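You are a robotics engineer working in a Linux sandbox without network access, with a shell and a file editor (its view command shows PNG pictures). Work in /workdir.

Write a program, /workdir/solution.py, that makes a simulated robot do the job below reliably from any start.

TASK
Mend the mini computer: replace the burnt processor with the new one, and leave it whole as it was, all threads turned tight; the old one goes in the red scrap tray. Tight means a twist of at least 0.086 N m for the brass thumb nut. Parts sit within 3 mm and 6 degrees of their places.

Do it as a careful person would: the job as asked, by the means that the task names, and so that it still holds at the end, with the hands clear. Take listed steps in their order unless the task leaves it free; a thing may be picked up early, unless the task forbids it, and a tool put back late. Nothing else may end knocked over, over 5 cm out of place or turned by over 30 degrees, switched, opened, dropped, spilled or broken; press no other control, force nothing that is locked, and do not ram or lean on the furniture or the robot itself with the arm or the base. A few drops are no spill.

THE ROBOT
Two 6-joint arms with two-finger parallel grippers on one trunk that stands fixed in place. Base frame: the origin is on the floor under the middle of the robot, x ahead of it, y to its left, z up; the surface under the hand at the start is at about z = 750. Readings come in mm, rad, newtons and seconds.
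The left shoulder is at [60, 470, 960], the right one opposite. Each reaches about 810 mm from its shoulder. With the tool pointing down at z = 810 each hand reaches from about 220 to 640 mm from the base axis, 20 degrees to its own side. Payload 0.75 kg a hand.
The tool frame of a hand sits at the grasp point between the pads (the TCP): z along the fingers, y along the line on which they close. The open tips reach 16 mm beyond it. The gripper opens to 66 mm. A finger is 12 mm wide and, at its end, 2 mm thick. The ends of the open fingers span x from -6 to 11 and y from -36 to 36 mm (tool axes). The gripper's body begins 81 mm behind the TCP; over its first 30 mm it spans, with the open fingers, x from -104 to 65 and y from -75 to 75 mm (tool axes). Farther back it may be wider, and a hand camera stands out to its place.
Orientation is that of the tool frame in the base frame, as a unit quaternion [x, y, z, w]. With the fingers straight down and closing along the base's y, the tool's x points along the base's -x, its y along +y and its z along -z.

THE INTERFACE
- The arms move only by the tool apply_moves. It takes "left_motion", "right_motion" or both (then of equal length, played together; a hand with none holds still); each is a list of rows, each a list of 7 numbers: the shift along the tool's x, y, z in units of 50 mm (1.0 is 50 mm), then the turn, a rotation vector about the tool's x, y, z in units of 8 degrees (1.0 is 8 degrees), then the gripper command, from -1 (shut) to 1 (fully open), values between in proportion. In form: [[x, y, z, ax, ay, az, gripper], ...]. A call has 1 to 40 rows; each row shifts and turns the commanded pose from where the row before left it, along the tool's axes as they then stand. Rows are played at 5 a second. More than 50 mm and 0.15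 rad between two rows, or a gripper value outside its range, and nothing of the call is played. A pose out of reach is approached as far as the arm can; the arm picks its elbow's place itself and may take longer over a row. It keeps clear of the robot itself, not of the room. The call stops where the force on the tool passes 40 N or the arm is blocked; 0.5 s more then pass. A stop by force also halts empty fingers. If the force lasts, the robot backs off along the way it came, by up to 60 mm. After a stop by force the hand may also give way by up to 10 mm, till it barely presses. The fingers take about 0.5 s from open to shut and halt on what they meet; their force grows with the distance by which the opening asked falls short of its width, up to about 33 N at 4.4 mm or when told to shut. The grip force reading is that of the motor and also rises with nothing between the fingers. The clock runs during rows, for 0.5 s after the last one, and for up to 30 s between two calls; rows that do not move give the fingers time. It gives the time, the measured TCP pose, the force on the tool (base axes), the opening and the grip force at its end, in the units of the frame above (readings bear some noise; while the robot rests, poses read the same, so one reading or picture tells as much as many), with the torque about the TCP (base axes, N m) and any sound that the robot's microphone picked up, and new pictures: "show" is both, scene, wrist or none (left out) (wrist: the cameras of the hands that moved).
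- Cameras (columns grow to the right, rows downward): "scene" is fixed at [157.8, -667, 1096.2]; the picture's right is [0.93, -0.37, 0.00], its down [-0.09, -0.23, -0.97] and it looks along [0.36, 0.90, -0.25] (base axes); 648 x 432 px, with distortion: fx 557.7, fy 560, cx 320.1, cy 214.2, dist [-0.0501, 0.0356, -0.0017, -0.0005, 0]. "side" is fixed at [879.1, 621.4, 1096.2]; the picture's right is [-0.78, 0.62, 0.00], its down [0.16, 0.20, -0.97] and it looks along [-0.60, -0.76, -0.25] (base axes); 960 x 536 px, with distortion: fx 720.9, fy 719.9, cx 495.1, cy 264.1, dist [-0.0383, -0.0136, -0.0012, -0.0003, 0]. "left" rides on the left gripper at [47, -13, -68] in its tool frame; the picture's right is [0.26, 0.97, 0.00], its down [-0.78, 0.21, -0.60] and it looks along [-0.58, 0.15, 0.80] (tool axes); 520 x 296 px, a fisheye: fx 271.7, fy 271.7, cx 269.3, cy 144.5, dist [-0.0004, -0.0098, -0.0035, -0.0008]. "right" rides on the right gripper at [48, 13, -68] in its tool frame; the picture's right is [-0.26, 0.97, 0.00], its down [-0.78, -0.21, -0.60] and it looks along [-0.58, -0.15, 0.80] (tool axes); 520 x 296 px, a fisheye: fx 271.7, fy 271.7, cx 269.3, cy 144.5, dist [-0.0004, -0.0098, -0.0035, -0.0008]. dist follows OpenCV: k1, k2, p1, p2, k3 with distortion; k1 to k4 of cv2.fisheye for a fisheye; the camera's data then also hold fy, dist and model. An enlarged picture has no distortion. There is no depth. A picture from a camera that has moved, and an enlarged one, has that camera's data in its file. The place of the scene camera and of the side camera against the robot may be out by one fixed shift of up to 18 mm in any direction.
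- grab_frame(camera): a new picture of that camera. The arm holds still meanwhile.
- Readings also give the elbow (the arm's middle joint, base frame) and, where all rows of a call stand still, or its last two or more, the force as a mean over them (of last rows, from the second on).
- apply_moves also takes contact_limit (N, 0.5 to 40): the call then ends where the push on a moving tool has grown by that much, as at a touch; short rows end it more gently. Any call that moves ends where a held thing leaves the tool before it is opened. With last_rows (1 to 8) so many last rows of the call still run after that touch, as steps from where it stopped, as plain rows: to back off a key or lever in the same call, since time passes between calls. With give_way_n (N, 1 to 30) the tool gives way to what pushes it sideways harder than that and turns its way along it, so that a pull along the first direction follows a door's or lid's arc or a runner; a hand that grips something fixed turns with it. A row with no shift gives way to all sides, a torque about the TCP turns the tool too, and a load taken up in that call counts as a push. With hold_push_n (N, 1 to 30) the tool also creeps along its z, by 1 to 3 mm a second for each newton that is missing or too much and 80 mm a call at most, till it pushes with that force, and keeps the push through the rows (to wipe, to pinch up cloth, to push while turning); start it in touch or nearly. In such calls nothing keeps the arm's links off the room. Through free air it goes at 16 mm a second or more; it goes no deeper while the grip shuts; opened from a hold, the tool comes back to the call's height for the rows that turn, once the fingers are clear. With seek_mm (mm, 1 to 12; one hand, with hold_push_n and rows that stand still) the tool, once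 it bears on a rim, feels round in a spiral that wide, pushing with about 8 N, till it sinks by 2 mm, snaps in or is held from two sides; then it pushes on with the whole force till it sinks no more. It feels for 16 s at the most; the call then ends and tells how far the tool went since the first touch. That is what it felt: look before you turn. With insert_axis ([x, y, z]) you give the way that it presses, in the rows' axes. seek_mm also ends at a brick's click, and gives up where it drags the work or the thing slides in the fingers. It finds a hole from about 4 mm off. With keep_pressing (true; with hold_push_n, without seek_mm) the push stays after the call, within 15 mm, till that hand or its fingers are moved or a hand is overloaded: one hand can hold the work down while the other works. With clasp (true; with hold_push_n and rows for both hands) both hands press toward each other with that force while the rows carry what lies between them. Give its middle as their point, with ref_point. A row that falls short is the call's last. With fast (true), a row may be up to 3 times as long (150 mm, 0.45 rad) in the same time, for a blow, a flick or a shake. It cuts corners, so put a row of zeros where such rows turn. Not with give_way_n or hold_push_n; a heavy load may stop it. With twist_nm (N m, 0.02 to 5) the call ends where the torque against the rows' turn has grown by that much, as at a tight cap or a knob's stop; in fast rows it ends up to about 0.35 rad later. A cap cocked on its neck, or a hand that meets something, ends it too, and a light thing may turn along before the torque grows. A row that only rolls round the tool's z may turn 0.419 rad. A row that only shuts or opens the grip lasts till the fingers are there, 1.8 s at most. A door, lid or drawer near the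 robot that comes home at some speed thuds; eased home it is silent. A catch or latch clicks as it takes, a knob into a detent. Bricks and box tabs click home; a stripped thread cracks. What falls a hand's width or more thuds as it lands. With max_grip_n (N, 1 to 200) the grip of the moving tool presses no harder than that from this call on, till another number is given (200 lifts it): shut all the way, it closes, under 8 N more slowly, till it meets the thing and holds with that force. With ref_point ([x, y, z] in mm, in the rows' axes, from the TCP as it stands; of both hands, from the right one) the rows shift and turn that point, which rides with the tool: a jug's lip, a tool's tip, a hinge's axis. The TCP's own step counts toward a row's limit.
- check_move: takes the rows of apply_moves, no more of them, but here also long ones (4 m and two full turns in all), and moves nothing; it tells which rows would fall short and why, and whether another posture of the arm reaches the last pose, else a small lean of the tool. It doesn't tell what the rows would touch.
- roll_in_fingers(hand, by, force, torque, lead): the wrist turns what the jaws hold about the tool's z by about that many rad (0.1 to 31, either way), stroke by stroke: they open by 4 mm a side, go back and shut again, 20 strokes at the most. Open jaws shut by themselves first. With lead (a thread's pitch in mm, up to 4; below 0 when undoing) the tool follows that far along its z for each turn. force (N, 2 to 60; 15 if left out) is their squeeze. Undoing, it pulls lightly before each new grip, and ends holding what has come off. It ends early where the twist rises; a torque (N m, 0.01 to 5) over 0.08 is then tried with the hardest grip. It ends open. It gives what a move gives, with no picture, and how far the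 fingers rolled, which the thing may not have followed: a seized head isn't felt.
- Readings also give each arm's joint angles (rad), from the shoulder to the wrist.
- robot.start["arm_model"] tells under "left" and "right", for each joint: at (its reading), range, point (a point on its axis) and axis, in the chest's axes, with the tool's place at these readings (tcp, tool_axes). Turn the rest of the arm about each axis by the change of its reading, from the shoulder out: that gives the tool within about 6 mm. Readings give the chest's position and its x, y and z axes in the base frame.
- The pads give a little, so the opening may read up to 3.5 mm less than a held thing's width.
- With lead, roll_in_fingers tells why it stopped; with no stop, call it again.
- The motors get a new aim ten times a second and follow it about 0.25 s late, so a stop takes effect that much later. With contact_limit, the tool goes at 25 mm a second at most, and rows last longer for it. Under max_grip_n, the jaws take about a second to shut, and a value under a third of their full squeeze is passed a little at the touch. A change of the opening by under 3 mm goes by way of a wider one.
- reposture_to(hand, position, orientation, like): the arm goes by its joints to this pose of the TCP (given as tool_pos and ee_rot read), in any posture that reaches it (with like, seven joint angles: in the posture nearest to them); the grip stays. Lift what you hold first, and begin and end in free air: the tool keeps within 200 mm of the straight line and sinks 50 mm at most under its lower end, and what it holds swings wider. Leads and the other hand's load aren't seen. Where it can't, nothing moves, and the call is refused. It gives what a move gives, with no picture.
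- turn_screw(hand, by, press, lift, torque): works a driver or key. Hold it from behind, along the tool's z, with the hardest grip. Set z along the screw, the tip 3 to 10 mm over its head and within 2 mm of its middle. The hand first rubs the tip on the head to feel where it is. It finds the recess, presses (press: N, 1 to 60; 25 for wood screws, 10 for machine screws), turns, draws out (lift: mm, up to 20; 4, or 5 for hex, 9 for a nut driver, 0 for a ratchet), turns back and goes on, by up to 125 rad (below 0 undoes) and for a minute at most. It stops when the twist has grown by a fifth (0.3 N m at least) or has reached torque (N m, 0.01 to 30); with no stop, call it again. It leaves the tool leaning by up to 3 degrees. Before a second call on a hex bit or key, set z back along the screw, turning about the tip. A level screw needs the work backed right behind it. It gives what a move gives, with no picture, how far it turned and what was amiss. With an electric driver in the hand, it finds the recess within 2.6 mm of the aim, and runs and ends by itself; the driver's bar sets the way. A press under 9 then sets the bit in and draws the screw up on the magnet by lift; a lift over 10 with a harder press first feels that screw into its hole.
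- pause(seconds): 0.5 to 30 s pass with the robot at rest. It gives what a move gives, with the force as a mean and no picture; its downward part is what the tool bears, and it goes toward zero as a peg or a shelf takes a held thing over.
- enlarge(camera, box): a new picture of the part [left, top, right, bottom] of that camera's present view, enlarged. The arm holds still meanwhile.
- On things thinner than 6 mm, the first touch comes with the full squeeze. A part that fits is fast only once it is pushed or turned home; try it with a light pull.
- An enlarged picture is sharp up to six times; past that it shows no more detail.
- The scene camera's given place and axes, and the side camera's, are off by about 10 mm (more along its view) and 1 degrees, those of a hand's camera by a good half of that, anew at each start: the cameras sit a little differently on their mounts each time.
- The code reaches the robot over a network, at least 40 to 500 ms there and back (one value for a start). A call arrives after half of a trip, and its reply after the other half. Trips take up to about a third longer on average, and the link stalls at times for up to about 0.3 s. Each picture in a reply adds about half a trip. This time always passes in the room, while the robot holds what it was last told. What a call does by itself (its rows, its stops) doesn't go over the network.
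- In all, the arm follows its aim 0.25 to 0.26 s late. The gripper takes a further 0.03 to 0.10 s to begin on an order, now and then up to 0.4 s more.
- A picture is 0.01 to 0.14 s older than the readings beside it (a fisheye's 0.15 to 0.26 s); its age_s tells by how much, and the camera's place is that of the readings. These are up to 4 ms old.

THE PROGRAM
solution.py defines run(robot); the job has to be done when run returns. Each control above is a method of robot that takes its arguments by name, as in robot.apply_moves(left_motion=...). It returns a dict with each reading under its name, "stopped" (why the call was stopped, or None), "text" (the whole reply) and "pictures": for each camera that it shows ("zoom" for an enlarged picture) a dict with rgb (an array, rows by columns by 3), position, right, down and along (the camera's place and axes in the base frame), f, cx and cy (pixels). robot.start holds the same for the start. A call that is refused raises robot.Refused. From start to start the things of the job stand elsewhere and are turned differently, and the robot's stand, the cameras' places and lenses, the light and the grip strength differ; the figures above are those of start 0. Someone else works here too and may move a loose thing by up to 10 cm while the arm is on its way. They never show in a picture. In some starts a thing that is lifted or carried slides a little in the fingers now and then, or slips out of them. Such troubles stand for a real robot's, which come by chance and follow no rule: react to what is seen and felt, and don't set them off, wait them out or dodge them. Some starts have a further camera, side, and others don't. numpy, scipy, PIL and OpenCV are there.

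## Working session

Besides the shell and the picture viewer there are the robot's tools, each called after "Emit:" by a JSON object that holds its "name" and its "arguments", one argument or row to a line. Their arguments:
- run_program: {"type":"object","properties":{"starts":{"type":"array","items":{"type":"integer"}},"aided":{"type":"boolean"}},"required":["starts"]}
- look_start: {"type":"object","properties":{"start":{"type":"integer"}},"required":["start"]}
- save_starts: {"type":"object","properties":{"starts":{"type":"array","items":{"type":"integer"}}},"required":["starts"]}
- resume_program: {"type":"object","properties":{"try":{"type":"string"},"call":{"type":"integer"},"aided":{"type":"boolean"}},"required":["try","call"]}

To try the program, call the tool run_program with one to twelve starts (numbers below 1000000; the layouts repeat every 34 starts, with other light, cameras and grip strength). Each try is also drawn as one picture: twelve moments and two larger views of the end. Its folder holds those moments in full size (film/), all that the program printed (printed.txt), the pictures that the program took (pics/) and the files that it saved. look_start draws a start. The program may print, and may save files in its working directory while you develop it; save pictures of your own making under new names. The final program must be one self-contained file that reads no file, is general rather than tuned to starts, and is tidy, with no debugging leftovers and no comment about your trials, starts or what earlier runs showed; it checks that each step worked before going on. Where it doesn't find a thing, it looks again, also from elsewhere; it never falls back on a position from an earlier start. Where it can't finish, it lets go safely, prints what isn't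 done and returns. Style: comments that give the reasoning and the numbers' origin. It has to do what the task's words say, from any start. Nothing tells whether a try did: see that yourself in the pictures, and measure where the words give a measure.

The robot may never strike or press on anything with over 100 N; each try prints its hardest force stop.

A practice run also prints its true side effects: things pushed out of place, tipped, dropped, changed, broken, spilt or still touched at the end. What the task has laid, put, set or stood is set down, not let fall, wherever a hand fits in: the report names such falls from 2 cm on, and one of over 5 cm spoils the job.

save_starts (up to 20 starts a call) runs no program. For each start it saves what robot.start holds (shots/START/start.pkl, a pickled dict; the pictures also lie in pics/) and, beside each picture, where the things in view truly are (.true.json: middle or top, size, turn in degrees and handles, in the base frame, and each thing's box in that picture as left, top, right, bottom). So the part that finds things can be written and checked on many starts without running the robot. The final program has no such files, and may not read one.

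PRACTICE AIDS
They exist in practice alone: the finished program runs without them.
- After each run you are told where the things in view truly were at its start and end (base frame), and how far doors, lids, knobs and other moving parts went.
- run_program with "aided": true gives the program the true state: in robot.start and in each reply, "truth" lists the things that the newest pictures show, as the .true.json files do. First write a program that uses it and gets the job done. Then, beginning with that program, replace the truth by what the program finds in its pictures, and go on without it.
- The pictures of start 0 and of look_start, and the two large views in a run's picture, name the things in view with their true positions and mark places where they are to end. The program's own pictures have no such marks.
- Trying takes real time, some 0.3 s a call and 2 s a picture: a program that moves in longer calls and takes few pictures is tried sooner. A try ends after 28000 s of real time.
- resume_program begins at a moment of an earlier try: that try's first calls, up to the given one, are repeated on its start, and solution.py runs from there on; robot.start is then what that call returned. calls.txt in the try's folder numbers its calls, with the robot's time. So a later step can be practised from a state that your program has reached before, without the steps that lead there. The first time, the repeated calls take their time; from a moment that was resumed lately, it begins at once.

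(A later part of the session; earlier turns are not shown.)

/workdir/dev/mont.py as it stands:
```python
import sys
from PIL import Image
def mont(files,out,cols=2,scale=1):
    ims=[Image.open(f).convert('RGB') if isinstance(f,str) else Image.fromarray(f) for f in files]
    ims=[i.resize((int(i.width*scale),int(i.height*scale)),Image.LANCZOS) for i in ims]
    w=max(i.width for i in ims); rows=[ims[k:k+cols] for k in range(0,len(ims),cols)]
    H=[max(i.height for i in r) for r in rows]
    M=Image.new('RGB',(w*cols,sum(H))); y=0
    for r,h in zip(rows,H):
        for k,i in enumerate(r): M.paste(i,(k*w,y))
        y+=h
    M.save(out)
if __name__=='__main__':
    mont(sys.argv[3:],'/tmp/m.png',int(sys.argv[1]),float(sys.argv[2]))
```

```bash
cd /workdir; cat src/g_planning.py src/h_handling.py
```

```text
# ----------------------------------------------------------------------------
# Choosing places
# ----------------------------------------------------------------------------

REACH = 585.0       # from the shoulder, fingers straight down and high enough to carry a part over the posts


def tipped(lean):
    """A tool that stands on its fingertips at the origin, leaning so that they point away from the robot."""
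    return pointing_down((0, 0, 0), 0, -lean) @ pose((-TIP_X, 0, -TIP))


def placed(points, x, y, yaw):
    """The points of a thing (n by 2) for each of many poses."""
    c, s = np.cos(yaw)[:, None], np.sin(yaw)[:, None]
    return np.stack([x[:, None] + c * points[:, 0] - s * points[:, 1], y[:, None] + s * points[:, 0] + c * points[:, 1]], -1)


class Planning(Looking):
    def stud_reach(self, x, y, yaw):
        studs = placed(np.array([(-STUD_X, 0), (STUD_X, 0)]), *np.atleast_1d(x, y, yaw))
        return self.left.distance(studs).max(1)

    def slide_goal(self, cost, but=()):
        """The pose that the computer can be slid to in a straight line, at the least cost(x, y, yaw) and well clear of all."""
        room = self.bench.room([(thing, 14 if thing is self.rest else 0) for thing in self.standing(self.computer, *but)])
        start = np.array(place_of(self.computer.T))
        shifts = np.arange(-240, 241, 6.0)
        steps = np.stack(np.meshgrid(shifts, shifts, np.arange(-90, 91, 6) * DEG), -1).reshape(-1, 3)
        costs = cost(*(start + steps).T)
        cheap = np.argsort(costs)[:20000]
        steps, costs, outline = steps[cheap], costs[cheap], border(*CASE, 17)
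        clearance = np.array([room(placed(outline, *(start + share * steps).T)).min(1) for share in np.linspace(0, 1, 8)])
        best = np.argmin(costs + 0.6 * (np.maximum(14 - clearance, 0) ** 2).sum(0))
        if clearance[:, best].min() < min(0, clearance[0, best] - 4):
            return self.computer.T
        x, y, yaw = start + steps[best]
        return flat(x, y, self.bench.height, yaw)

    def work_place(self, but=()):
        """Nuts can be turned only with the fingers straight down; turning drags the computer by up to 15 mm."""
        x0, y0, yaw0 = place_of(self.computer.T)
        return self.slide_goal(lambda x, y, yaw: np.hypot(x - x0, y - y0) + 70 * np.abs(yaw - yaw0)
                               + 4 * np.maximum(self.stud_reach(x, y, yaw) - (REACH - 30), 0), but)

    def bare_places(self, arm, part, twists, cost):
        """Level poses for the held part with bare bench round it and the fingers, the cheapest by cost(places) first."""
        room = self.bench.room([(thing, 18 if thing is self.computer else 8) for thing in self.standing(part)])
        x, y, twist = (a.ravel() for a in np.meshgrid(np.arange(280, 640, 8.0), np.arange(-300, 760, 8.0), twists))
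        yaw = np.arctan2(y - arm.chain.shoulder[1], x - arm.chain.shoulder[0]) + twist - heading(inv(part.local))
        clearance = room(placed(patch(0, 0, max(part.size[0], 26), part.opening + 10, 14), x, y, yaw)).min(1)
        costs = cost(np.c_[x, y]) + 25 * np.abs(twist) - 3 * np.minimum(clearance, 22)
        for k in np.argsort(costs):
            if clearance[k] >= 6 and np.isfinite(costs[k]):
                yield flat(x[k], y[k], self.bench.height, yaw[k])

    def holding(self, arm, part, place):
        """The tool pose that puts the held part at the place, or None. Beyond REACH the part is tipped onto its near edge."""
        for lean in np.arange(0, 26, 5) * DEG:      # at 25 degrees a processor's middle is 8 mm up
            T = arm.leaning(place, lean)
            T = raised(T, place[2, 3] - apply(T, part.underside())[:, 2].min()) @ inv(part.local)
            if arm.reaches(T, 45):
                return T
        return None

    def first_fit(self, arm, part, places):
        for place, _ in zip(places, range(400)):
            T = self.holding(arm, part, place)
            if T is not None and self.headroom(arm, T, -99, margin=5, gap=4) <= 0:
                return place
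        raise Trouble(f"there is no room to set {part.name} down")

    def parking(self, arm, part, goal=None):
        """A place near the computer, but off its way to the goal, and off the ways back to where things stood."""
        ways = [(self.computer, self.computer.home if goal is None else goal, 120)]
        if part is not self.rest:
            ways.append((self.rest, self.rest.home, 45))

        def cost(places):
            apart = [np.linalg.norm(places[:, None] - np.linspace(thing.T[:2, 3], end[:2, 3], 5), axis=-1).min(1) - size
                     for thing, end, size in ways]
            reach = arm.distance(places)
            fine = (reach > 280) & (reach < REACH - 25) & (np.min(apart, 0) > part.size[0] / 2)
            return np.where(fine, apart[0] + 0.3 * reach, np.inf)

        return self.first_fit(arm, part, self.bare_places(arm, part, np.arange(-80, 81, 20) * DEG, cost))

    def homing(self, arm, part):
        """The bare place next to where the part stood, turned as it was."""
        twist = arm.twist(level(part.home) @ inv(part.local))
        places = self.bare_places(arm, part, [twist], lambda places: 5 * np.linalg.norm(places - part.home[:2, 3], axis=1))
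        return self.first_fit(arm, part, places)

    def hand_over(self, arm, part):
        """A place that both arms reach with as little lean as can be."""
        def cost(places):
            reach = np.maximum(self.left.distance(places), self.right.distance(places))
            return np.where(reach < REACH + 90, 2 * np.maximum(reach, REACH - 20), np.inf)

        return self.first_fit(arm, part, self.bare_places(arm, part, np.arange(-30, 31, 15) * DEG, cost))

    def grip_among(self, arm, thing, grips, places, lift=30, spare=0):
        """Of the grips (lists for ever more lean), the one with the least twist that has reach and room at all places."""
        def works(grip):
            return (all(arm.reaches(T @ grip, lift, spare) for T in places)
                    and self.headroom(arm, thing.T @ grip, -99, 1, 1, but=(thing, thing.carrier, self.rest)) <= 0)

        for choice in grips:
            good = list(filter(works, choice))
            if good:
                return min(good, key=lambda grip: max(abs(arm.twist(T @ grip)) for T in places))
        return None


# ----------------------------------------------------------------------------
# Taking, putting, sliding and screwing
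# ----------------------------------------------------------------------------

STROKE = 2.7        # the wrist rolls to 3.05 rad either way
WALL = 3.2


class Handling(Planning):
    def seat_of(self, part, height=0.0):
        return self.computer.T @ raised(part.seat, height)

    def misfit(self, part):
        """How far the part lies beside its seat (at its worst corner), how high above it, and how tilted."""
        T = inv(self.seat_of(part)) @ part.T
        corners = np.zeros((1, 3)) if part.round else np.c_[rectangle(0, 0, *part.size[:2] * 0.85), np.zeros(4)]
        return np.linalg.norm((apply(T, corners) - corners)[:, :2], axis=1).max(), T[2, 3], tilt_of(T)

    def check(self, arm, *things):
        if not self.see(arm, *things):
            raise Trouble(f"{things[-1].name} isn't seen where it should be")

    def approach(self, arm, thing, grip, clear, beside):
        """Brings the open fingers to just over the grip (a tool pose in the thing's frame); from clear up they touch nothing."""
        self.travel(arm, raised(thing.T @ grip, clear + 22))
        self.check(arm, thing)
        for _ in range(3):
            arm.settle(raised(thing.T @ grip, clear + 4), beside, 3)
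            self.check(arm, thing)
            if np.hypot(*(arm.T - thing.T @ grip)[:2, 3]) < beside + 0.3:
                break

    def grip_on(self, arm, part):
        """Where to grip a part: across its y, from the side that suits the wrist both here and at the seat."""
        step = part.period if part.round or (part is self.old and part.carrier is None) else np.pi
        leans = np.arange(0, 21, 5) * DEG if part is self.old and part.carrier is None else [0]
        grips = [[flat(0, 0, 0, yaw) @ pose((part.grip[0], 0, part.grip[1] + 4 * np.sin(lean))) @ tipped(lean)
                  for yaw in np.arange(0, 2 * np.pi - 0.01, step)] for lean in leans]
        places = [part.T] if part.round or part in (self.old, self.rest) else [part.T, self.seat_of(part)]
        grip = self.grip_among(arm, part, grips, places)
        if grip is None:
            raise Trouble(f"the {arm.side} hand can't get at {part.name}")
        return grip

    def take(self, arm, part):
        """Grips a part and lifts it clear of its pins or guides."""
        chip = part in (self.old, self.new)
        seated = part.carrier is self.computer
        # In the socket the fingertips have to land on its ledge, which ends 2.8 mm beyond the processor.
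        arm.opening = 42 if chip and seated else part.opening
        grip = self.grip_on(arm, part)
        self.approach(arm, part, grip, part.size[2] - part.grip[1], 1.2 if chip and seated else 1.6)
        goal = part.T @ grip
        if part.grip[1] == 0 and (seated or part.T[2, 3] < self.bench.height + REST_HEIGHT / 2):
            arm.bear_down(goal)         # it is only 4 mm thick: the fingertips go right down to what it lies on
        else:
            arm.settle(raised(goal, -0.3), 2, 1.1 if chip else 1.8, touching=True)
        if arm.T[2, 3] - goal[2, 3] > 2.6:
            raise Trouble(f"the fingers didn't get down beside {part.name}")
        arm.grip(0)
        if not part.fits(arm.gap):
            raise Trouble(f"the fingers didn't close on {part.name}")
        part.put(part.T, arm)
        part.fast = False
        arm.move(raised(arm.T, part.catch + 7 if seated else 12), speed=25, touching=True)
        self.check(arm, part)

    def let_go(self, arm, part, carrier):
        part.put(part.T, carrier)
        arm.grip(part.opening)
        arm.move(raised(arm.T, part.size[2] - part.grip[1] + 15), speed=50)
        self.check(arm, part)

    def set_down(self, arm, part, choose):
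        """Sets the held part down at choose(arm, part), asked again once the place has been seen from close by."""
        place = choose(arm, part)
        for _ in range(4):
            self.travel(arm, raised(self.holding(arm, part, place), 26))
            view = self.view(arm)
            if not self.spot(view, part):
                raise Trouble(f"{part.name} isn't seen in the fingers")
            self.bench.note(self.behind(view), anew=True)
            if self.bench.room([])(apply(place, part.underside())).min() > 0:
                break
            place = choose(arm, part)
        self.lower(arm, part, place)

    def lower(self, arm, part, place):
        goal = self.holding(arm, part, place)
        if goal is None:
            raise Trouble(f"the {arm.side} arm can't reach the place for {part.name}")
        arm.move(raised(goal, 5), speed=60)
        if arm.bear_down(goal) > 6:
            raise Trouble(f"something is in the way of {part.name}")
        part.put(flat(*part.T[:2, 3], min(part.T[2, 3], place[2, 3] + 1), yaw_of(part.T)), arm)
        self.let_go(arm, part, None)

    def insert(self, arm, part):
        """Lines the held part up over its seat by eye, and lowers it. It goes on only if it is seen to have entered."""
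        def tool(height):
            if not part.round:
                return self.seat_of(part, height) @ inv(part.local)
            T = self.seat_of(part, height)
            return T @ flat(0, 0, 0, -arm.twist(T @ inv(part.local))) @ inv(part.local)

        self.travel(arm, tool(part.catch + 14))
        self.check(arm, self.computer, part)
        clicks = arm.clicks
        for _ in range(12):
            arm.settle(tool(part.catch + 4), 0.8 * part.play, 2)
            self.check(arm, self.computer, part)
            if self.misfit(part)[0] > part.play:
                continue
            arm.move(tool(part.catch - 4), speed=20, touching=True)
            self.check(arm, self.computer, part)
            beside, height, _ = self.misfit(part)
            if beside < part.play + 0.5 and height < max(part.catch - 1.2, 1.5):
                break
            arm.move(raised(arm.T, 8), speed=30)
        else:
            raise Trouble(f"{part.name} doesn't go onto its seat")
        # The bracket is fast only once it has been pressed home, which is heard.
        for depth in (3, 6, 10, 14, None):
            if self.misfit(part)[1] < part.stops + 1.3 and (part is not self.bracket or arm.clicks > clicks):
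                part.fast = not part.round
                return
            if depth is None:
                raise Trouble(f"{part.name} doesn't go all the way down")
            arm.move(tool(part.stops - depth), speed=20, touching=True)
            self.check(arm, self.computer, part)

    def wall_grip(self, arm, goal):
        """A grip on a long wall of the case, between the sockets and a corner, and how far toward the goal it serves."""
        start = level(self.computer.T)
        sites = [flat(a * 63, b * (CASE[1] - WALL) / 2, BOARD + 3) for a, b in CORNERS]
        grips = [[site @ flat(0, 0, 4 * np.sin(lean), yaw) @ tipped(lean) for site in sites for yaw in (0, np.pi)]
                 for lean in np.arange(0, 31, 5) * DEG]
        for share in (1, 0.7, 0.4):
            way = [between(start, goal, part) for part in np.linspace(0, share, 4)]
            near = [[grip for grip in choice if max(abs(arm.twist(T @ grip)) for T in way) < 2.2] for choice in grips]
            grip = self.grip_among(arm, self.computer, near, way, 75, 8)
            if grip is not None:
                return grip, way[-1]
        raise Trouble("the computer is out of reach")

    def slide(self, goal):
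        """Draws the computer over the bench by its wall."""
        arm, computer = self.left, self.computer
        arm.opening = 14
        grip, goal = self.wall_grip(arm, goal)
        self.approach(arm, computer, grip, RIM - BOARD - 3, 1.8)
        arm.settle(computer.T @ grip, 2, 1.5, touching=True)
        arm.grip(0)
        if not 0.8 < arm.gap < WALL + 1:
            raise Trouble("the fingers didn't close on the case's wall")
        held = inv(arm.T) @ computer.T
        way = [between(level(computer.T), goal, share) for share in np.linspace(0.1, 1, 10)]
        way[-1][:3, 3] += 4 * unit(way[-1][:3, 3] - way[-2][:3, 3])     # its drag holds the arm back by about this
        try:
            arm.move(*[T @ inv(held) for T in way], speed=45, touching=True)
        finally:
            computer.put(flat(*(arm.T @ held)[:2, 3], self.bench.height, yaw_of(arm.T @ held)))
        arm.grip(14)
        arm.move(raised(arm.T, 40), speed=60)
        self.check(arm, computer)

    def grip_nut(self, arm, nut, roll):
        """With the fingers open round a nut: rolls to the start of a stroke, centres the wrist's axis on it, and grips."""
        arm.insist(arm.roll(roll))
        self.check(arm, nut)
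        goal = self.computer.T @ pointing_down(nut.local[:3, 3] + (0, 0, nut.grip[1] + TIP), heading(inv(self.computer.T) @ arm.T))
        off = arm.T[:3, 3] - goal[:3, 3]
        if np.hypot(*off[:2]) > 1.0 or abs(off[2]) > 1.6:
            arm.settle(goal, 1.0, 1.6, tries=4)
        arm.grip(0)
        if not nut.fits(arm.gap):
            raise Trouble("the fingers didn't close on the thumb nut")

    def around_nut(self, arm, nut):
        arm.opening = nut.opening
        grip = self.grip_on(arm, nut)
        self.approach(arm, nut, grip, nut.size[2] - nut.grip[1], 1.6)
        arm.settle(nut.T @ grip, 2, 1.6, touching=True)

    def comes_off(self, arm, nut):
        """Tries the gripped nut with a short lift. If the thread still holds it, the hand goes down again."""
        low = arm.T
        nut.put(nut.T, arm)
        try:
            arm.move(raised(low, 6), speed=20, touching=True)
            if self.see(arm, self.computer, nut) and self.misfit(nut)[1] > nut.stops + 2:
                return True
            arm.move(low, speed=20, touching=True)
        except Trouble:
            pass
        nut.put(self.seat_of(nut, nut.stops), self.computer)
        return False

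    def unscrew(self, arm, nut):
        """Turns a nut off its stud, and ends holding it. A stroke raises it by 0.6 mm."""
        self.around_nut(arm, nut)
        for _ in range(14):
            self.grip_nut(arm, nut, STROKE)
            nut.fast = False
            nearly_free = self.misfit(nut)[1] > nut.stops - 0.5
            arm.insist(arm.roll(-STROKE))
            if nearly_free and self.comes_off(arm, nut):
                return arm.move(raised(arm.T, nut.catch), speed=25, touching=True)
            arm.grip(nut.opening)
        raise Trouble("the thumb nut doesn't come off")

    def tighten(self, arm, nut):
        """With the fingers open round a nut on its stud: runs it down in quick strokes, and ends in slow steps.

        The wrist's own friction adds up to 0.13 N m to the reading, so three readings over 0.22 mean more than the
        0.086 asked for. The fingers slip at about 0.3 N m, which does the thread no harm.
        """
        snug, firm, enough = False, 0, 0.22
        for _ in range(16):
            self.grip_nut(arm, nut, -STROKE)
            seated = self.misfit(nut)[1] < 2.3
            if snug and seated and firm == 0:
                enough = max(enough - 0.02, 0.17)       # a weak grip slips sooner
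            snug = (snug or bool(arm.roll(STROKE, twist_nm=0.12))) and seated
            while snug and firm < 3 and arm.rolled < STROKE:
                arm.insist(arm.roll(arm.rolled + 0.22, 0.11))
                firm += arm.resistance > enough
            arm.grip(nut.opening)
            if firm == 3:
                arm.move(raised(arm.T, 22), speed=50)
                nut.fast = True
                return self.check(arm, nut)
        raise Trouble("the thumb nut doesn't get tight")
```

```bash
cd /workdir; cat src/i_job.py dev/x.py dev/dry.py dev/ed.py dev/build.py
```

```text
# ----------------------------------------------------------------------------
# The job
# ----------------------------------------------------------------------------

class Repair(Handling):
    """Each step goes by where the things are, so it can be begun again after a mishap."""

    def __init__(self, robot):
        super().__init__(robot)
        self.arm = self.left    # the one at work; the other keeps out of its way
        self.ready = set()      # the arms whose errors have been measured
        self.corner = None      # the corner of the socket that the yellow triangle belongs in

    def mending(self):
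        parts = [self.bracket, *self.nuts, self.bar, self.sink]
        steps = [("find the computer and the new processor", self.get_ready), ("bring the computer within reach", self.bring_near)]
        steps += [(f"take out {part.name}", self.take_out, part) for part in parts]
        steps += [("note how the processor lies", self.note_corner, self.old), (f"take out {self.old.name}", self.take_out, self.old)]
        return steps + [(f"put in {part.name}", self.put_in, part) for part in (self.new, *parts[::-1])]

    def tidying(self):
        return [("slide the computer back", self.slide_back), ("put the chip rest back", self.put_back, self.rest),
                (f"put {self.old.name} in the tray", self.scrap, self.old)]

    def get_ready(self):
        for arm in (self.right, self.left):
            self.learn_eye(arm)
        self.withdraw(self.right)
        self.find(self.left, self.computer, 3)
        self.calibrate(self.left, 3)
        self.survey(self.left)
        self.ready.add(self.left)
        self.computer.home, self.rest.home = self.computer.T, self.rest.T

    def switch_to(self, arm):
        """Clears the other arm out of the way, and measures this one's errors if that is still to do."""
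        if arm is not self.arm:
            self.withdraw(self.arm)
            self.arm = arm
        if arm not in self.ready:
            self.calibrate(arm, 3, anchored=True)
            self.ready.add(arm)

    def spare_reach(self, T):
        return REACH - self.stud_reach(*place_of(T))[0]

    def bring_near(self):
        """Slides the computer to where the left hand can turn both nuts. The chip rest may have to make way."""
        arm, start = self.left, self.computer.T
        for margin in (8, 4, 0, -4):
            if self.spare_reach(self.computer.T) > margin:
                break
            goal = self.work_place()
            if self.spare_reach(goal) < 20:
                better = self.work_place(but=[self.rest])
                if self.spare_reach(better) > self.spare_reach(goal) + 5:
                    goal = better
                    self.take(arm, self.rest)
                    self.set_down(arm, self.rest, lambda *both: self.parking(*both, better))
            self.slide(goal)
        if np.linalg.norm(self.computer.T[:2, 3] - start[:2, 3]) > 60:
            self.calibrate(arm, 0.7)        # the arm's errors change with its posture
        if self.spare_reach(self.computer.T) < -8:
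            raise Trouble("the computer can't be brought within reach")

    def astray(self, thing, *place):
        """How far a thing is (or would be, at the place) from where it stood, 1 degree counting as 2 mm."""
        (x, y, yaw), (x0, y0, yaw0) = place or place_of(thing.T), place_of(thing.home)
        return np.hypot(x - x0, y - y0) + 2 * np.abs(wrap(yaw - yaw0)) / DEG

    def slide_back(self):
        for near in (25, 30, 35, 45):
            if self.astray(self.computer) < near:
                return
            self.slide(self.slide_goal(lambda *place: 3 * self.astray(self.computer, *place)))
        raise Trouble("the computer isn't back in its place")

    def put_back(self, part):
        if self.astray(part) > 30:
            if part.carrier is not self.left:
                self.take(self.left, part)
            self.set_down(self.left, part, self.homing)

    def take_out(self, part):
        if part.carrier is self.computer:
            self.unscrew(self.arm, part) if part.round else self.take(self.arm, part)
        if part.carrier is self.arm:
            self.set_down(self.arm, part, self.parking)

    def read_corner(self, part):
        """Looks at a processor from straight above, where its yellow triangle shows whichever way it lies."""
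        self.arm.opening = FULL_OPENING
        for distance, swing in ((150, 0), (170, 0.6), (170, -0.6)):
            self.gaze(self.arm, part.middle, distance, swing, 10 * DEG)
            view = self.view(self.arm)
            if part.carrier is self.computer:
                self.spot(view, self.computer)
            if self.spot(view, part):
                corner = self.marked_corner(view, part)
                if corner is not None:
                    return corner
        raise Trouble(f"the mark on {part.name} isn't seen")

    def note_corner(self, part):
        self.corner = self.read_corner(part)

    def align_axes(self, part):
        """Turns the new processor's frame so that its seat is the one with the triangle where the old one's was."""
        part.local = part.local @ flat(0, 0, 0, (self.read_corner(part) - self.corner) * np.pi / 2)

    def sits(self, part):
        if part.carrier is not self.computer:
            return False
        beside, height, tilt = self.misfit(part)
        return beside < 2.4 and height < part.stops + 1.6 and tilt < 4 * DEG

    def put_in(self, part):
        arm = self.arm
        if part is self.new and part.carrier is not arm:
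            self.align_axes(part)
        if part.round and self.sits(part):
            if not part.fast:
                self.around_nut(arm, part)
                self.tighten(arm, part)
        elif not (self.sits(part) and (part.fast or part is not self.bracket)):
            if part.carrier is not arm:
                self.take(arm, part)
            self.insert(arm, part)
            if part.round:
                part.put(part.T, self.computer)
                arm.grip(part.opening)
                self.tighten(arm, part)
            else:
                self.let_go(arm, part, self.computer)
            if part is self.new:
                self.align_axes(part)
        if not self.sits(part):
            raise Trouble(f"{part.name} doesn't sit in its place")

    def in_tray(self, part):
        return part.carrier is None and np.all(np.abs(apply(inv(self.tray.T), part.middle) - (0, 0, 6)) < (32, 25, 7))

    def scrap(self, part):
        """Puts the burnt processor in the tray. Where no arm reaches both, it changes hands by way of the bench."""
        if not self.tray.known:
            self.switch_to(self.right)
            self.find(self.right, self.tray)
        if self.in_tray(part):
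            return
        arm, other = sorted((self.left, self.right), key=lambda arm: max(arm.distance(self.tray.middle), REACH + 30))
        if part.carrier is other or (part.carrier is None and not self.can_take(arm, part)):
            self.switch_to(other)
            if part.carrier is not other:
                self.take(other, part)
            self.set_down(other, part, self.hand_over)
        self.switch_to(arm)
        if part.carrier is not arm:
            self.take(arm, part)
        self.gaze(arm, self.tray.middle, 200)
        self.check(arm, part, self.tray)
        place = flat(*self.tray.T[:2, 3], self.bench.height + TRAY_FLOOR, arm.bearing(self.tray.middle) - heading(inv(part.local)))
        self.travel(arm, raised(self.holding(arm, part, place), 32))
        self.check(arm, part, self.tray)
        self.lower(arm, part, pose(self.tray.T[:3, 3] - place[:3, 3] + (0, 0, TRAY_FLOOR)) @ place)
        if not self.in_tray(part):
            raise Trouble(f"{part.name} isn't in the tray")

    def can_take(self, arm, part):
        arm.opening = part.opening
        try:
            self.grip_on(arm, part)
        except Trouble:
            return False
        return arm.distance(part.middle) < REACH + 95

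    def free_fingers(self, arm):
        """Opens the fingers, unless they still hold their load."""
        load = self.load(arm)
        arm.run([arm.row()])
        if load and not (arm.opening == 0 and load.fits(arm.gap)):
            load.put(load.T)
            load.doubt = 30
        if arm.opening == 0 and not self.load(arm):
            arm.grip(arm.gap + 8)

    def refind(self, arm, thing):
        """Looks at where a thing should be, and seeks it if it isn't there."""
        for swing in (0, 0.6):
            self.gaze(arm, thing.middle, 150 + thing.size[0] / 2, swing)
            view = self.view(arm)
            if thing.carrier is self.computer:
                self.spot(view, self.computer, [thing])
            if self.spot(view, thing):
                return
        thing.put(flat(*thing.T[:2, 3], self.bench.height, yaw_of(thing.T)))
        thing.doubt = 110       # someone may have moved it by 10 cm
        self.find(arm, thing)

    def recover(self, part=None):
        """After a mishap: finds out anew where the computer and the part are."""
        arm = self.arm
        self.free_fingers(arm)
        if arm not in self.ready:
            return
        if self.load(arm):
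            self.set_down(arm, self.load(arm), self.parking)
        before = self.computer.T
        self.refind(arm, self.computer)
        if self.astray(self.computer, *place_of(before)) < 30 and np.linalg.norm((self.computer.T - before)[:2, 3]) > 25:
            self.computer.home = self.computer.T        # where someone else has put it, it may stay
        if part:
            self.refind(arm, part)
        if part is self.old and self.bracket.fast:
            if self.tray.known:
                self.refind(arm, self.tray)
        elif part:
            self.bring_near()

    def attempt(self, step, *parts, tries=7):
        """Tells whether the step was done. A ValueError is what numpy makes of a view that shows nothing to fit."""
        for done in range(tries):
            try:
                if done:
                    self.recover(*parts)
                step(*parts)
                return True
            except (Trouble, ValueError, self.robot.Refused) as trouble:
                print(f"Setback: {trouble}.")
        return False

    def stand_clear(self):
        """Sets down what the hand may still hold, and takes the hand away."""
        self.free_fingers(self.arm)
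        if self.load(self.arm):
            self.set_down(self.arm, self.load(self.arm), self.parking)
        self.withdraw(self.arm)


def run(robot):
    job = Repair(robot)
    left = job.mending()
    while left and job.attempt(*left[0][1:]):
        del left[0]
    left = left + job.tidying() if left else [step for step in job.tidying() if not job.attempt(*step[1:])]
    job.attempt(job.stand_clear, tries=3)
    print("Not done: " + "; ".join(name for name, *_ in left) + "." if left else "The computer is mended.")
"""dev harness: logging wrappers round the real program"""
from v import *
import v as _v, os, json, time, functools, traceback
LOG=open('log.txt','a') if os.path.basename(os.path.dirname(os.getcwd()))=='runs' else sys.stdout
depth=[0]
def log(*a): print(' '*depth[0]+' '.join(str(x) for x in a),file=LOG,flush=True)
class Rec:
    def __init__(s,robot): s.robot=robot; s.start=robot.start; s.n=0; s.t=0; s.Refused=robot.Refused; s.truth=robot.start.get('truth'); s.pics=0
    last={}
    def watch(s):
        for t in s.truth:
            if 'centre' not in t or 'yaw' not in t or 'nut' in t['name']: continue
            c=np.array(t['centre']); o=s.last.get(t['name']); s.last[t['name']]=c
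            if o is not None and np.linalg.norm(c-o)>25: log('TRUE',t['name'],o,'->',c,t['yaw'],t['tilt'])
    def __getattr__(s,name):
        f=getattr(s.robot,name)
        def call(**k):
            r=f(**k); s.n+=1; s.t=r.get('time_s',s.t); s.pics+=name in('enlarge','grab_frame')
            if r.get('truth'): s.truth=r['truth']; s.watch()
            extra=[l[:200] for l in r['text'].split('\n') if not l.startswith(('time_s','left_','right_','stops so far','chest','left joints','right joints'))]
            if extra and name not in('enlarge','grab_frame'): log('##',s.n,name,{a:b for a,b in k.items() if 'motion' not in a},extra)
            return r
        return call
def tr(robot,*names): return [(t['name'][:9],t['centre'],t['yaw'],t['tilt']) for t in robot.truth or [] if 'yaw' in t and 'centre' in t and any(n in t['name'] for n in names)]
def brief(a):
    if isinstance(a,Thing): return a.name[4:] if a.name[0]=='t' else 'nut%d'%(a.seat[0,3]>0)
    if isinstance(a,Arm): return a.side[0].upper()
    if isinstance(a,np.ndarray) and a.shape==(4,4): return '%s@%.0f'%(a[:3,3].round(1),(yaw_of(a) if a[2,2]>0 else heading(a))/DEG)
    if isinstance(a,(View,Fit)): return type(a).__name__
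    if isinstance(a,float): return '%.2f'%a
    if isinstance(a,(tuple,list)): return '('+','.join(brief(x) for x in a)+')'
    if callable(a): return getattr(a,'__name__','f')
    return str(a)
def six(g): return '%s %s'%(g[:3].round(1),(g[3:]/DEG).round(1))
def wrapm(cls,name,make):
    for c in cls.__mro__:
        if name in c.__dict__: setattr(c,name,functools.wraps(c.__dict__[name])(make(c.__dict__[name]))); return
def traced(f):
    def g(s,*a,**k):
        log('>',s.robot.n,'t%.0f'%s.robot.t,f.__name__,*map(brief,a),*['%s=%s'%(x,brief(y)) for x,y in k.items()]); depth[0]+=1
        try: r=f(s,*a,**k)
        except Trouble as e: log('TROUBLE',e); raise
        finally: depth[0]-=1
        if r is not None: log('<',f.__name__,brief(r))
        return r
    return g
PEND=[None]; SAVE=dict(views=True,pickles=True)
def flush():
    if PEND[0]:
        n,v,items=PEND[0]; PEND[0]=None
        im=draw(v.picture,[(sh,inv(v.camera)@T) for sh,T in items],[(a,inv(v.camera)@b) for a,b,_ in v.hiders])
        cv2.putText(im,str(n),(3,15),0,.5,(0,255,255)); cv2.imwrite('%03d_v.jpg'%n,im[...,::-1],[cv2.IMWRITE_JPEG_QUALITY,88])
def state_of(J): 
    c=copy.copy(J); c.robot=None; return c
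def dump(J,f,extra):
    r=J.robot; J.robot=J.left.robot=J.right.robot=None
    keep=[(a,a.reply,a.lens.maps) for a in(J.left,J.right)]
    for a,_,_ in keep: a.reply={k:x for k,x in a.reply.items() if k not in('pictures','truth','arm_model')}; a.lens.maps={}
    try: pickle.dump((r.n,J,extra),open(f,'wb'))
    finally:
        J.robot=J.left.robot=J.right.robot=r
        for a,x,m in keep: a.reply=x
def viewing(f):
    def g(s,arm,*a,**k):
        flush(); v=f(s,arm,*a,**k); PEND[0]=(s.robot.n,v,[]); s.robot.seen=v
        if SAVE['pickles']:
            p=v.picture; pickle.dump(dict(jpg=cv2.imencode('.png',p.rgb)[1],lens={k:getattr(p,k) for k in('f','centre','model','dist','cast')},camera=v.camera,tool=arm.T,gap=arm.gap,side=arm.side,q=arm.q,
              things=[(t.local,s.things.index(t.carrier) if isinstance(t.carrier,Thing) else t.carrier and t.carrier.side) for t in s.things],truth=s.robot.truth,bench=s.bench.height),open('%03d_v.pkl'%s.robot.n,'wb'))
        return v
    return g
def fitting(f):
    def g(s,view,thing,T,shift,angle,but=()):
        t=time.process_time(); r=f(s,view,thing,T,shift,angle,but); more=''
        if isinstance(thing.carrier,Arm): more='hand '+six(gap_between(inv(pointing_down((0,0,0))),inv(thing.carrier.T)@r.T))
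        if isinstance(thing,Part) and s.computer.known and np.linalg.norm((inv(s.computer.T@thing.seat)@r.T)[:3,3])<40:
            D=inv(s.computer.T@thing.seat)@r.T; more+=' SEAT %s tilt %.1f yaw %.1f'%(D[:3,3].round(1),tilt_of(D)/DEG,0 if thing.round else yaw_of(D)/DEG)
        if thing is s.computer: more='at '+brief(r.T)
        log(s.robot.n,'fit',brief(thing),'%.2f/%d'%(r.score,r.count),'' if r.good else 'BAD',six(gap_between(T,r.T)),more,'%.1fs'%(time.process_time()-t))
        if PEND[0] and PEND[0][1].picture is view.picture: PEND[0][2].append((s.whole(thing,but),r.T))
        return r
    return g
def moving(f):
    def g(a,*goals,**k):
        try: return f(a,*goals,**k)
        finally:
            r=a.reply; e=a.T[:3,3]-goals[-1][:3,3]
            log(a.robot.n,'move',brief(goals[-1]),'err',e.round(1),(turn_of(a.T[:3,:3]@goals[-1][:3,:3].T)/DEG).round(1),'F',r[a.side+'_force'],*(['gap',a.gap] if a.opening==0 else []))
    return g
def gripping(f):
    def g(a,o):
        z=a.T[:3,3]; f(a,o); log(a.robot.n,'grip',o,'->',a.gap,a.reply[a.side+'_grasp_force'],'moved',(a.T[:3,3]-z).round(1))
    return g
def rolling(f):
    def g(a,*x,**k):
        r=f(a,*x,**k); log(a.robot.n,'roll',*map(brief,x),k,'-> %.3f'%a.rolled,a.reply[a.side+'_torque'],'res %.2f'%a.resistance,'gap',a.gap); return r
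    return g
def calibrating(f):
    def g(s,arm,*a,**k):
        try: return f(s,arm,*a,**k)
        finally: log('offsets',arm.offsets/DEG,brief(s.computer.T))
    return g
def searching(f):
    def g(*a,**k):
        t=time.process_time(); r=f(*a,**k); log('search',[(brief(T),round(x,2)) for T,x in r],'%.1fs'%(time.process_time()-t)); return r
    return g
def locating(f):
    def g(views,shape,*a,**k):
        r=f(views,shape,*a,**k)
        if 'finger' in shape.tags: log('fingers %.2f'%r.score,six(gap_between(np.eye(4),r.T)))
        return r
    return g
def keeping(f):
    def g(s,*a,**k):
        dump(s,'job_%03d.pkl'%s.robot.n,None); return f(s,*a,**k)
    return g
def instrument():
    top=_v.__dict__.get('Repair',Looking)
    wrapm(top,'view',viewing); wrapm(top,'overview',viewing); wrapm(top,'fit',fitting); wrapm(top,'calibrate',calibrating)
    wrapm(Arm,'move',moving); wrapm(Arm,'grip',gripping); wrapm(Arm,'roll',rolling)
    _v.search=searching(_v.search); _v.locate=locating(_v.locate)
    for n in 'learn_eye calibrate hunt find survey withdraw take set_down let_go insert unscrew tighten slide scrap recover attempt parking work_place hand_over marked_corner refind homing'.split(): wrapm(top,n,traced)
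    wrapm(top,'attempt',keeping)
def job(robot,f):
    robot.n,s,_=pickle.load(open(f,'rb')); s.robot=s.left.robot=s.right.robot=robot
    for a in(s.left,s.right): a.take(robot.start)
    return s
def reload(f,J=None):
    """a saved view, with the beliefs at its time"""
    d=pickle.load(open(f,'rb')); L=d['lens']
    p=Picture(dict(rgb=cv2.imdecode(d['jpg'],1),f=L['f'][0],fy=L['f'][1],cx=L['centre'][0],cy=L['centre'][1],model=L['model'],dist=L['dist'],right=[1,0,0],down=[0,1,0],along=[0,0,1],position=[0,0,0]),L['cast'])
    class Rb: start=pickle.load(open('/workdir/shots/0/start.pkl','rb')); n=0; t=0
    J=J or _v.__dict__.get('Repair',Looking)(Rb); J.bench.height=d['bench']
    class A(Arm):
        def __init__(s): s.side=d['side']
        T=d['tool']
    hand=A()
    for t,(local,c) in zip(J.things,d['things']): t.local=local; t.carrier=J.things[c] if isinstance(c,int) else c and hand
    return J,View(p,d['camera'],[(fingers(d['gap']),d['tool'],1.0)]),d
def bench_map(J,scale=2):
    b=J.bench; im=np.repeat((b.wood*200).astype(np.uint8)[...,None],3,2); im[b.beyond,2]=255
    for t in J.standing(): im[b.under(t,0),:2]=(255,0)
    return cv2.resize(im[::-1,::-1],None,fx=scale,fy=scale,interpolation=cv2.INTER_NEAREST)
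def loud(f):
    def g(*a,**k):
        try: return f(*a,**k)
        except Trouble: raise
        except Exception: log(traceback.format_exc()); raise
    g.__name__=f.__name__
    return g
def drive(robot,first=0,last=99,pkl=None,before=None):
    instrument(); robot=Rec(robot); J=job(robot,pkl) if pkl else Repair(robot); t0=time.time(); robot.t=robot.start['time_s']
    Repair.recover=loud(Repair.recover); k=name=None
    try:
        if before: before(J)
        for k,(name,step,*a) in list(enumerate(J.mending()+J.tidying()))[first:last]:
            log('=== step',k,name,'call',robot.n,'t',robot.t)
            if not J.attempt(loud(step),*a): print('FAILED',k,name); break
            if k==0: cv2.imwrite('map.png',bench_map(J)[...,::-1])
        else:
            if last==99: J.attempt(J.stand_clear,tries=3)
            dump(J,'job_%03d.pkl'%robot.n,None); print('done')
    except Exception: print('step',k,name,traceback.format_exc().split('\n')[-2]); log(traceback.format_exc())
    flush(); print('sim',robot.t,'pics',robot.pics,'real %.0f cpu %.0f'%(time.time()-t0,time.process_time()),'MB',__import__('resource').getrusage(0).ru_maxrss//1024)
    return J
"""offline dry run of the planning with an ideal robot and no pictures"""
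import sys; sys.path.insert(0,'/workdir/dev')
from v import *
import v as V, time, traceback
from reach import truth
class Rb:
    start=pickle.load(open('/workdir/shots/0/start.pkl','rb')); Refused=KeyError
def follow(a,path,**k):
    a.q=a.aim=path[-1].copy(); a.far=max(getattr(a,'far',0),a.distance(a.T[:3,3])); return None
Arm.follow=follow; Arm.run=lambda a,*x,**k:None
Arm.bear_down=lambda a,g:(a.move(g),0)[1]
class Dry(Repair):
    def see(s,*a): return True
    def view(s,*a): return None
    def spot(s,*a): return True
    def behind(s,*a): return None
    def calibrate(s,arm,*a,**k):
        for d,sw,p in ((290,0,0),(230,50,10),(230,-55,-12),(180,0,-15),(170,-10,12)): s.gaze(arm,s.computer.middle,d,sw*DEG,p*DEG)
    def marked_corner(s,*a): return 0
    def unscrew(s,arm,nut): s.around_nut(arm,nut); nut.put(nut.T,arm); arm.opening=0; arm.move(raised(arm.T,24))
    def tighten(s,arm,nut): nut.put(s.seat_of(nut),s.computer); arm.move(raised(arm.T,22)); nut.fast=True
    def take(s,arm,part): arm.gap=part.size[1]-.5; super().take(arm,part)
    def insert(s,arm,part):
        m=arm.move
        def mv(*a,**k): m(*a,**k); arm.clicks+=1
        arm.move=mv; super().insert(arm,part); del arm.move
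        part.put(s.seat_of(part,part.stops) if not part.round else part.T,arm)
    def slide(s,goal):
        s.left.gap=3; a=s.computer.T; super().slide(goal); b=s.computer.T
        s.notes.append('slide %d/%d'%(np.linalg.norm((b-a)[:2,3]),wrap(yaw_of(b)-yaw_of(a))/DEG))
    def homing(s,*a):
        p=super().homing(*a); s.notes.append('rest back %d'%s.astray(s.rest,*place_of(p))); return p
    def hand_over(s,*a):
        p=super().hand_over(*a); s.notes.append('over %d %d'%(s.left.distance(p[:3,3]),s.right.distance(p[:3,3]))); return p
def build(i,rng=None):
    T=truth(i); J=Dry(Rb); J.notes=[]; b=J.bench; b.note=lambda *a,**k:None
    def at(n,z=750): return flat(*T[n]['centre'][:2],z,T[n]['yaw']*DEG)
    J.computer.put(at('opened mini computer')); J.rest.put(at('chip rest')); J.tray.put(at('red scrap tray'))
    cx,cy=(713,188) if i==31 else (T['red scrap tray']['centre'][0]+198,T['red scrap tray']['centre'][1]+298)
    if 'microfibre cloth' in T: cx,cy=T['microfibre cloth']['centre'][:2]
    edge=cx-378; w=(b.x>edge)&(b.y>cy-560)&(b.y<cy+640)
    w&=~((b.x>cx-103)&(abs(b.y-cy)<155)); w&=~((b.x>cx-120)&(abs(b.y-cy-305)<160)); w&=~((b.x>cx-55)&(abs(b.y-cy+273)<88)); w&=b.x<cx
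    b.wood=w.astype(np.float32); b.beyond=b.x<edge
    if rng is not None:
        t=[J.computer,J.rest,J.tray][rng.integers(3)]
        for _ in range(200):
            a=rng.uniform(0,7); P=pose(np.r_[np.cos(a),np.sin(a),0]*rng.uniform(50,100))@t.T
            if b.room([(o,10) for o in J.standing(t,J.new)])(apply(P,t.underside())).min()>4: t.put(P); break
        J.notes.append('moved '+t.name[4:])
    J.ready={J.left}; J.computer.home=J.computer.T; J.rest.home=J.rest.T; J.withdraw(J.right)
    return J
def go(i,rng=None,show=False):
    J=build(i,rng); t=time.time(); res='ok'
    try:
        for k,(name,step,*a) in enumerate(J.mending()+J.tidying()):
            if k: step(*a)
            if k==1: J.notes.append('studs %d'%J.stud_reach(*J.computer.T[:2,3],yaw_of(J.computer.T))[0])
            if k==8: J.snap=picture(J)
    except Exception as e: res='FAIL %s: %s'%(name,e if isinstance(e,Trouble) else traceback.format_exc()); J.snap=picture(J)
    print(i,res,J.notes,'%.0fs'%(time.time()-t),flush=True); return J
def picture(J):
    b=J.bench; im=np.repeat((b.wood*200).astype(np.uint8)[...,None],3,2)
    for t in J.standing(): im[b.under(t,0),:2]=(255,0)
    return np.ascontiguousarray(im[::-1,::-1])
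if __name__=='__main__':
    seed=int(sys.argv[1]); I=[int(x) for x in sys.argv[2:]] or range(34)
    ims=[go(i,np.random.default_rng(seed*100+i) if seed else None).snap for i in I]
    mont(ims,'/tmp/m.png',4,1)
def sub(f,a,b,n=1):
    f='/workdir/'+(f if '/' in f else __import__('glob').glob('/workdir/src/'+f+'_*.py')[0][9:])
    s=open(f).read(); assert s.count(a)>=1,(f,a); assert n==0 or s.count(a)==n,(f,a,s.count(a)); open(f,'w').write(s.replace(a,b))
import glob,sys
s=''.join(open(f).read() for f in sorted(glob.glob('/workdir/src/[a-y]_*.py')))
open(sys.argv[1] if len(sys.argv)>1 else '/workdir/solution.py','w').write(s)
```

```bash
cd /workdir/runs; ls; for s in 19 31; do grep -n -B9 -A3 "left the tool" 029_start$s/log.txt | cut -c1-220 | head -40; echo ------; done; cat ../dev/v.py
```

```text
003_start0
004_start0
005_start0
006_start0
007_start0
008_start13
008_start33
008_start4
009_start13
010_start13
011_start13
012_start13
013_start13
014_start13
015_start13
016_start13
017_start13
018_start13
019_start13
020_start13
021_start13
022_start13
023_start19
023_start3
023_start31
024_start0
024_start19
024_start3
024_start31
025_start19
025_start3
026_start15
026_start17
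026_start19
027_start3
027_start31
027_start4
028_start3
028_start31
028_start4
029_start1
029_start13
029_start19
029_start22
029_start31
029_start40
029_start45
029_start8
030_start33
030_start4
030_start5
99-  53 fit computer 0.83/624  [-1.3 -0.6 -0.4] [-0.   0.3  0.1] at [500.6 -86.9 746.6]@-58 0.7s
100-  54 move [409.4 -67.1 792.3]@-58 err [0.6 0.3 0.3] [ 0.6 -0.2 -0.2] F [-4.0, 4.9, 4.4]
101-  55 fit computer 0.85/626  [0.2 1.  0. ] [0.  0.2 0. ] at [501.5 -86.5 746.6]@-58 0.9s
102-  56 move [410.2 -66.8 783.4]@-58 err [ 0.8  1.3 -0.5] [0.3 0.3 0.3] F [-1.2, -0.3, 4.4]
103-  57 grip 0 -> 2.6 33.7 moved [-1.4 -0.7 -1.6]
104-  TRUE opened mini computer [505. -80. 787.] -> [448.  18. 787.] -75.0 0
105-  TRUE finned heat sink [505. -80. 786.] -> [448.  18. 786.] -75.0 0
106-  TRUE blue clamp bar [505. -80. 800.] -> [448.  18. 800.] -75.0 0
107-  TRUE fan bracket [505. -80. 814.] -> [448.  18. 814.] -75.0 0
108:  ## 58 apply_moves {} ['stopped in row 21 (left hand): the held thing left the tool; the commanded pose is now the measured one']
109-  58 move [348.8 158.7 781.5]@-58 err [ 12.8 -81.    8.1] [-1.  -0.7 -0.4] F [-6.8, 7.7, 1.3] gap 0.1
110:  TROUBLE the left arm was stopped: stopped in row 21 (left hand): the held thing left the tool; the commanded pose is now the measured one
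111- > 58 t89 recover
112-  60 grip 8.1 -> 8.0 0.1 moved [0.8 0.4 0.3]
113-  > 60 t90 refind L computer
--
460-  303 fit burnt processor 0.86/229  [0.  0.1 0.1] [-0.5 -0.6 -0.2]  SEAT [-0.2 -0.1  0.2] tilt 0.8 yaw -0.0 0.2s
461-  304 move [398.7  77.4 783.3]@-89 err [1.5 2.  1.6] [ 0.2 -0.3  0. ] F [0.8, -2.2, 9.0]
462-  305 grip 0 -> 36.2 33.0 moved [ 0.4 -0.7  1.1]
463-  306 move [400.5  78.7 795.4]@-89 err [-0.7  0.7 -2.3] [ 0.1  0.1 -0. ] F [2.5, -3.7, -7.5] gap 36.2
464-  307 fit burnt processor 0.77/210  [0.2 0.  0.1] [ 0.1 -0.5  0.2] hand [ -1.4   0.  -16.1] [ 0.1 -0.3  0.2] SEAT [-0.8  1.1  7.5] tilt 1.1 yaw 0.3 0.1s
465- > 307 t472 set_down L burnt processor parking
466-  > 307 t472 parking L burnt processor
467-  < parking [424.  452.  748.7]@-3
468-  TRUE burnt processor [402.  88. 781.] -> [422. 439. 752.] -6.0 0
469:  ## 308 apply_moves {} ['stopped in row 16 (left hand): the held thing left the tool; the commanded pose is now the measured one']
470-  308 move [425.5 451.9 790.8]@-3 err [-2.  -2.3 -1.1] [-0.7 -0.3  0.2] F [0.0, -0.5, 1.0] gap 0.1
471:  TROUBLE the left arm was stopped: stopped in row 16 (left hand): the held thing left the tool; the commanded pose is now the measured one
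472- > 308 t477 recover burnt processor
473-  310 grip 8.1 -> 7.9 0.1 moved [ 0.4 -0.   0. ]
474-  > 310 t479 refind L computer
--
696-  469 move [397.3  34.  823. ]@103 err [ 1.9 -2.   8. ] [-0.8 -0.6  0.1] F [12.8, -15.5, -3.1]
697-  470 move [397.3  34.  823. ]@103 err [ 0.8 -0.6  0.8] [-0.2 -0.1 -0.1] F [1.5, -1.3, 4.0]
698-  471 grip 0 -> 16.6 32.5 moved [-1.  -0.5 -1.1]
699-  472 roll -2.48 0.11 {} -> -2.519 [-0.03, 0.05, 0.22] res 0.22 gap 16.6
700-  473 roll -2.30 0.11 {} -> -2.309 [-0.26, -0.19, 0.07] res 0.09 gap 16.3
701-  474 roll -2.09 0.11 {} -> -2.108 [0.16, 0.08, 0.18] res 0.17 gap 16.1
702-  475 roll -1.89 0.11 {} -> -1.892 [0.06, 0.09, 0.0] res -0.00 gap 14.1
703-  476 roll -1.67 0.11 {} -> -1.705 [0.31, 0.4, 0.27] res 0.25 gap 12.8
------
298- > 197 t308 take L heat sink
299-  198 move [418.3 215.  834.9]@-89 err [-0.9  1.9  0.5] [ 0.2 -0.   0.3] F [1.4, -0.3, 4.2]
300-  199 fit computer 0.93/562  [-0.3 -0.4  0.1] [-0.1  0.3 -0.3] at [417.9 218.5 750. ]@-89 0.7s
301-  199 fit heat sink 0.83/556  [ 0.1 -0.3  0.1] [ 0.  -0.1  0.3]  SEAT [ 0.1 -0.3  0.1] tilt 0.1 yaw 0.3 0.2s
302-  200 move [417.8 215.3 817.1]@-89 err [-0.2  0.  -0.6] [ 0.1  0.  -0. ] F [1.7, -0.5, 3.7]
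303-  201 fit computer 0.93/499  [ 0.2 -0.  -0. ] [-0.1  0.3  0. ] at [417.9 218.3 750. ]@-89 0.7s
304-  201 fit heat sink 0.81/550  [-0.  -0.   0.1] [ 0. -0.  0.]  SEAT [ 0.1 -0.3  0.2] tilt 0.0 yaw 0.3 0.2s
305-  202 move [417.8 215.1 799.8]@-89 err [0.1 0.  0.1] [ 0.1  0.1 -0.2] F [0.6, -0.9, 4.8]
306-  203 grip 0 -> 55.2 33.1 moved [ 0.6 -0.5 -0. ]
307:  ## 204 apply_moves {} ['stopped in row 5 (left hand): the held thing left the tool; the commanded pose is now the measured one']
308-  204 move [418.5 214.7 813.9]@-89 err [ 1.7 -0.   4.4] [-0.6 -0.4  0.2] F [-1.1, 0.1, -0.1] gap 0.3
309:  TROUBLE the left arm was stopped: stopped in row 5 (left hand): the held thing left the tool; the commanded pose is now the measured one
310- > 204 t320 recover heat sink
311-  206 grip 8.3 -> 7.8 0.0 moved [-0.2 -0.3  0. ]
312-  > 206 t322 refind L computer
------
import sys,glob,pickle; sys.path.insert(0,'/workdir/dev')
for f in sorted(glob.glob('/workdir/src/[a-y]_*.py')): exec(compile(open(f).read(),f,'exec'),globals())
from mont import mont
def draw(pic,items,hid=(),scale=1,col=None):
    im=cv2.resize(pic.rgb,None,fx=scale,fy=scale,interpolation=cv2.INTER_CUBIC)
    cols=[(255,0,0),(0,255,255),(255,255,0),(255,0,255),(0,255,0),(255,128,0)]
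    for k,(sh,T) in enumerate(items):
        P,t,st=sh.edges(inv(T)[:3,3]); V=apply(T,P); ok=np.ones(len(P),bool)
        for s2,T2 in list(items)+list(hid): ok&=~s2.hides(inv(T2)[:3,3],apply(inv(T2),V))
        u=pic.project(V); ok&=pic.holds(u,0)
        for p in (u[ok]+.5)*scale-.5: cv2.circle(im,(int(p[0]*16+.5),int(p[1]*16+.5)),int(16*.6),col or cols[k%6],-1,cv2.LINE_AA,4)
    return im
def rect(pic,T,z,x,y,res,grid=10):
    X,Y=np.meshgrid(np.arange(x[0],x[1],res),np.arange(y[1],y[0],-res))
    u=pic.project(apply(T,np.stack([X,Y,0*X+z],-1))); im=pic.sample(u,pic.rgb); im[~pic.holds(u,0)]=0
    if grid:
        o=im.copy()
        for g in range(int(np.ceil(x[0]/grid))*grid,int(x[1]),grid):
            c=round((g-x[0])/res); cv2.line(o,(c,0),(c,o.shape[0]),(255,255,0),1); cv2.putText(im,str(g),(c+1,10),0,.35,(255,255,0)); cv2.putText(o,str(g),(c+1,10),0,.35,(255,255,0))
        for g in range(int(np.ceil(y[0]/grid))*grid,int(y[1]),grid):
            c=round((y[1]-g)/res); cv2.line(o,(0,c),(o.shape[1],c),(255,255,0),1); cv2.putText(im,str(g),(0,c-1),0,.35,(255,255,0)); cv2.putText(o,str(g),(0,c-1),0,.35,(255,255,0))
        im=cv2.addWeighted(im,.7,o,.3,0)
    return im
def pnp(pic,P,u,T0):
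    from scipy.optimize import least_squares
    r=least_squares(lambda s:(pic.project(apply(nudge(T0,s),P))-u).ravel(),np.zeros(6),x_scale=[1,1,1,.01,.01,.01])
    return nudge(T0,r.x),np.abs(r.fun).max()
def rd(r,h): return pose(r[h+'_tool_pos'],Rotation.from_quat(r[h+'_ee_rot']).as_matrix())
np.set_printoptions(precision=2,suppress=True,linewidth=200)
```

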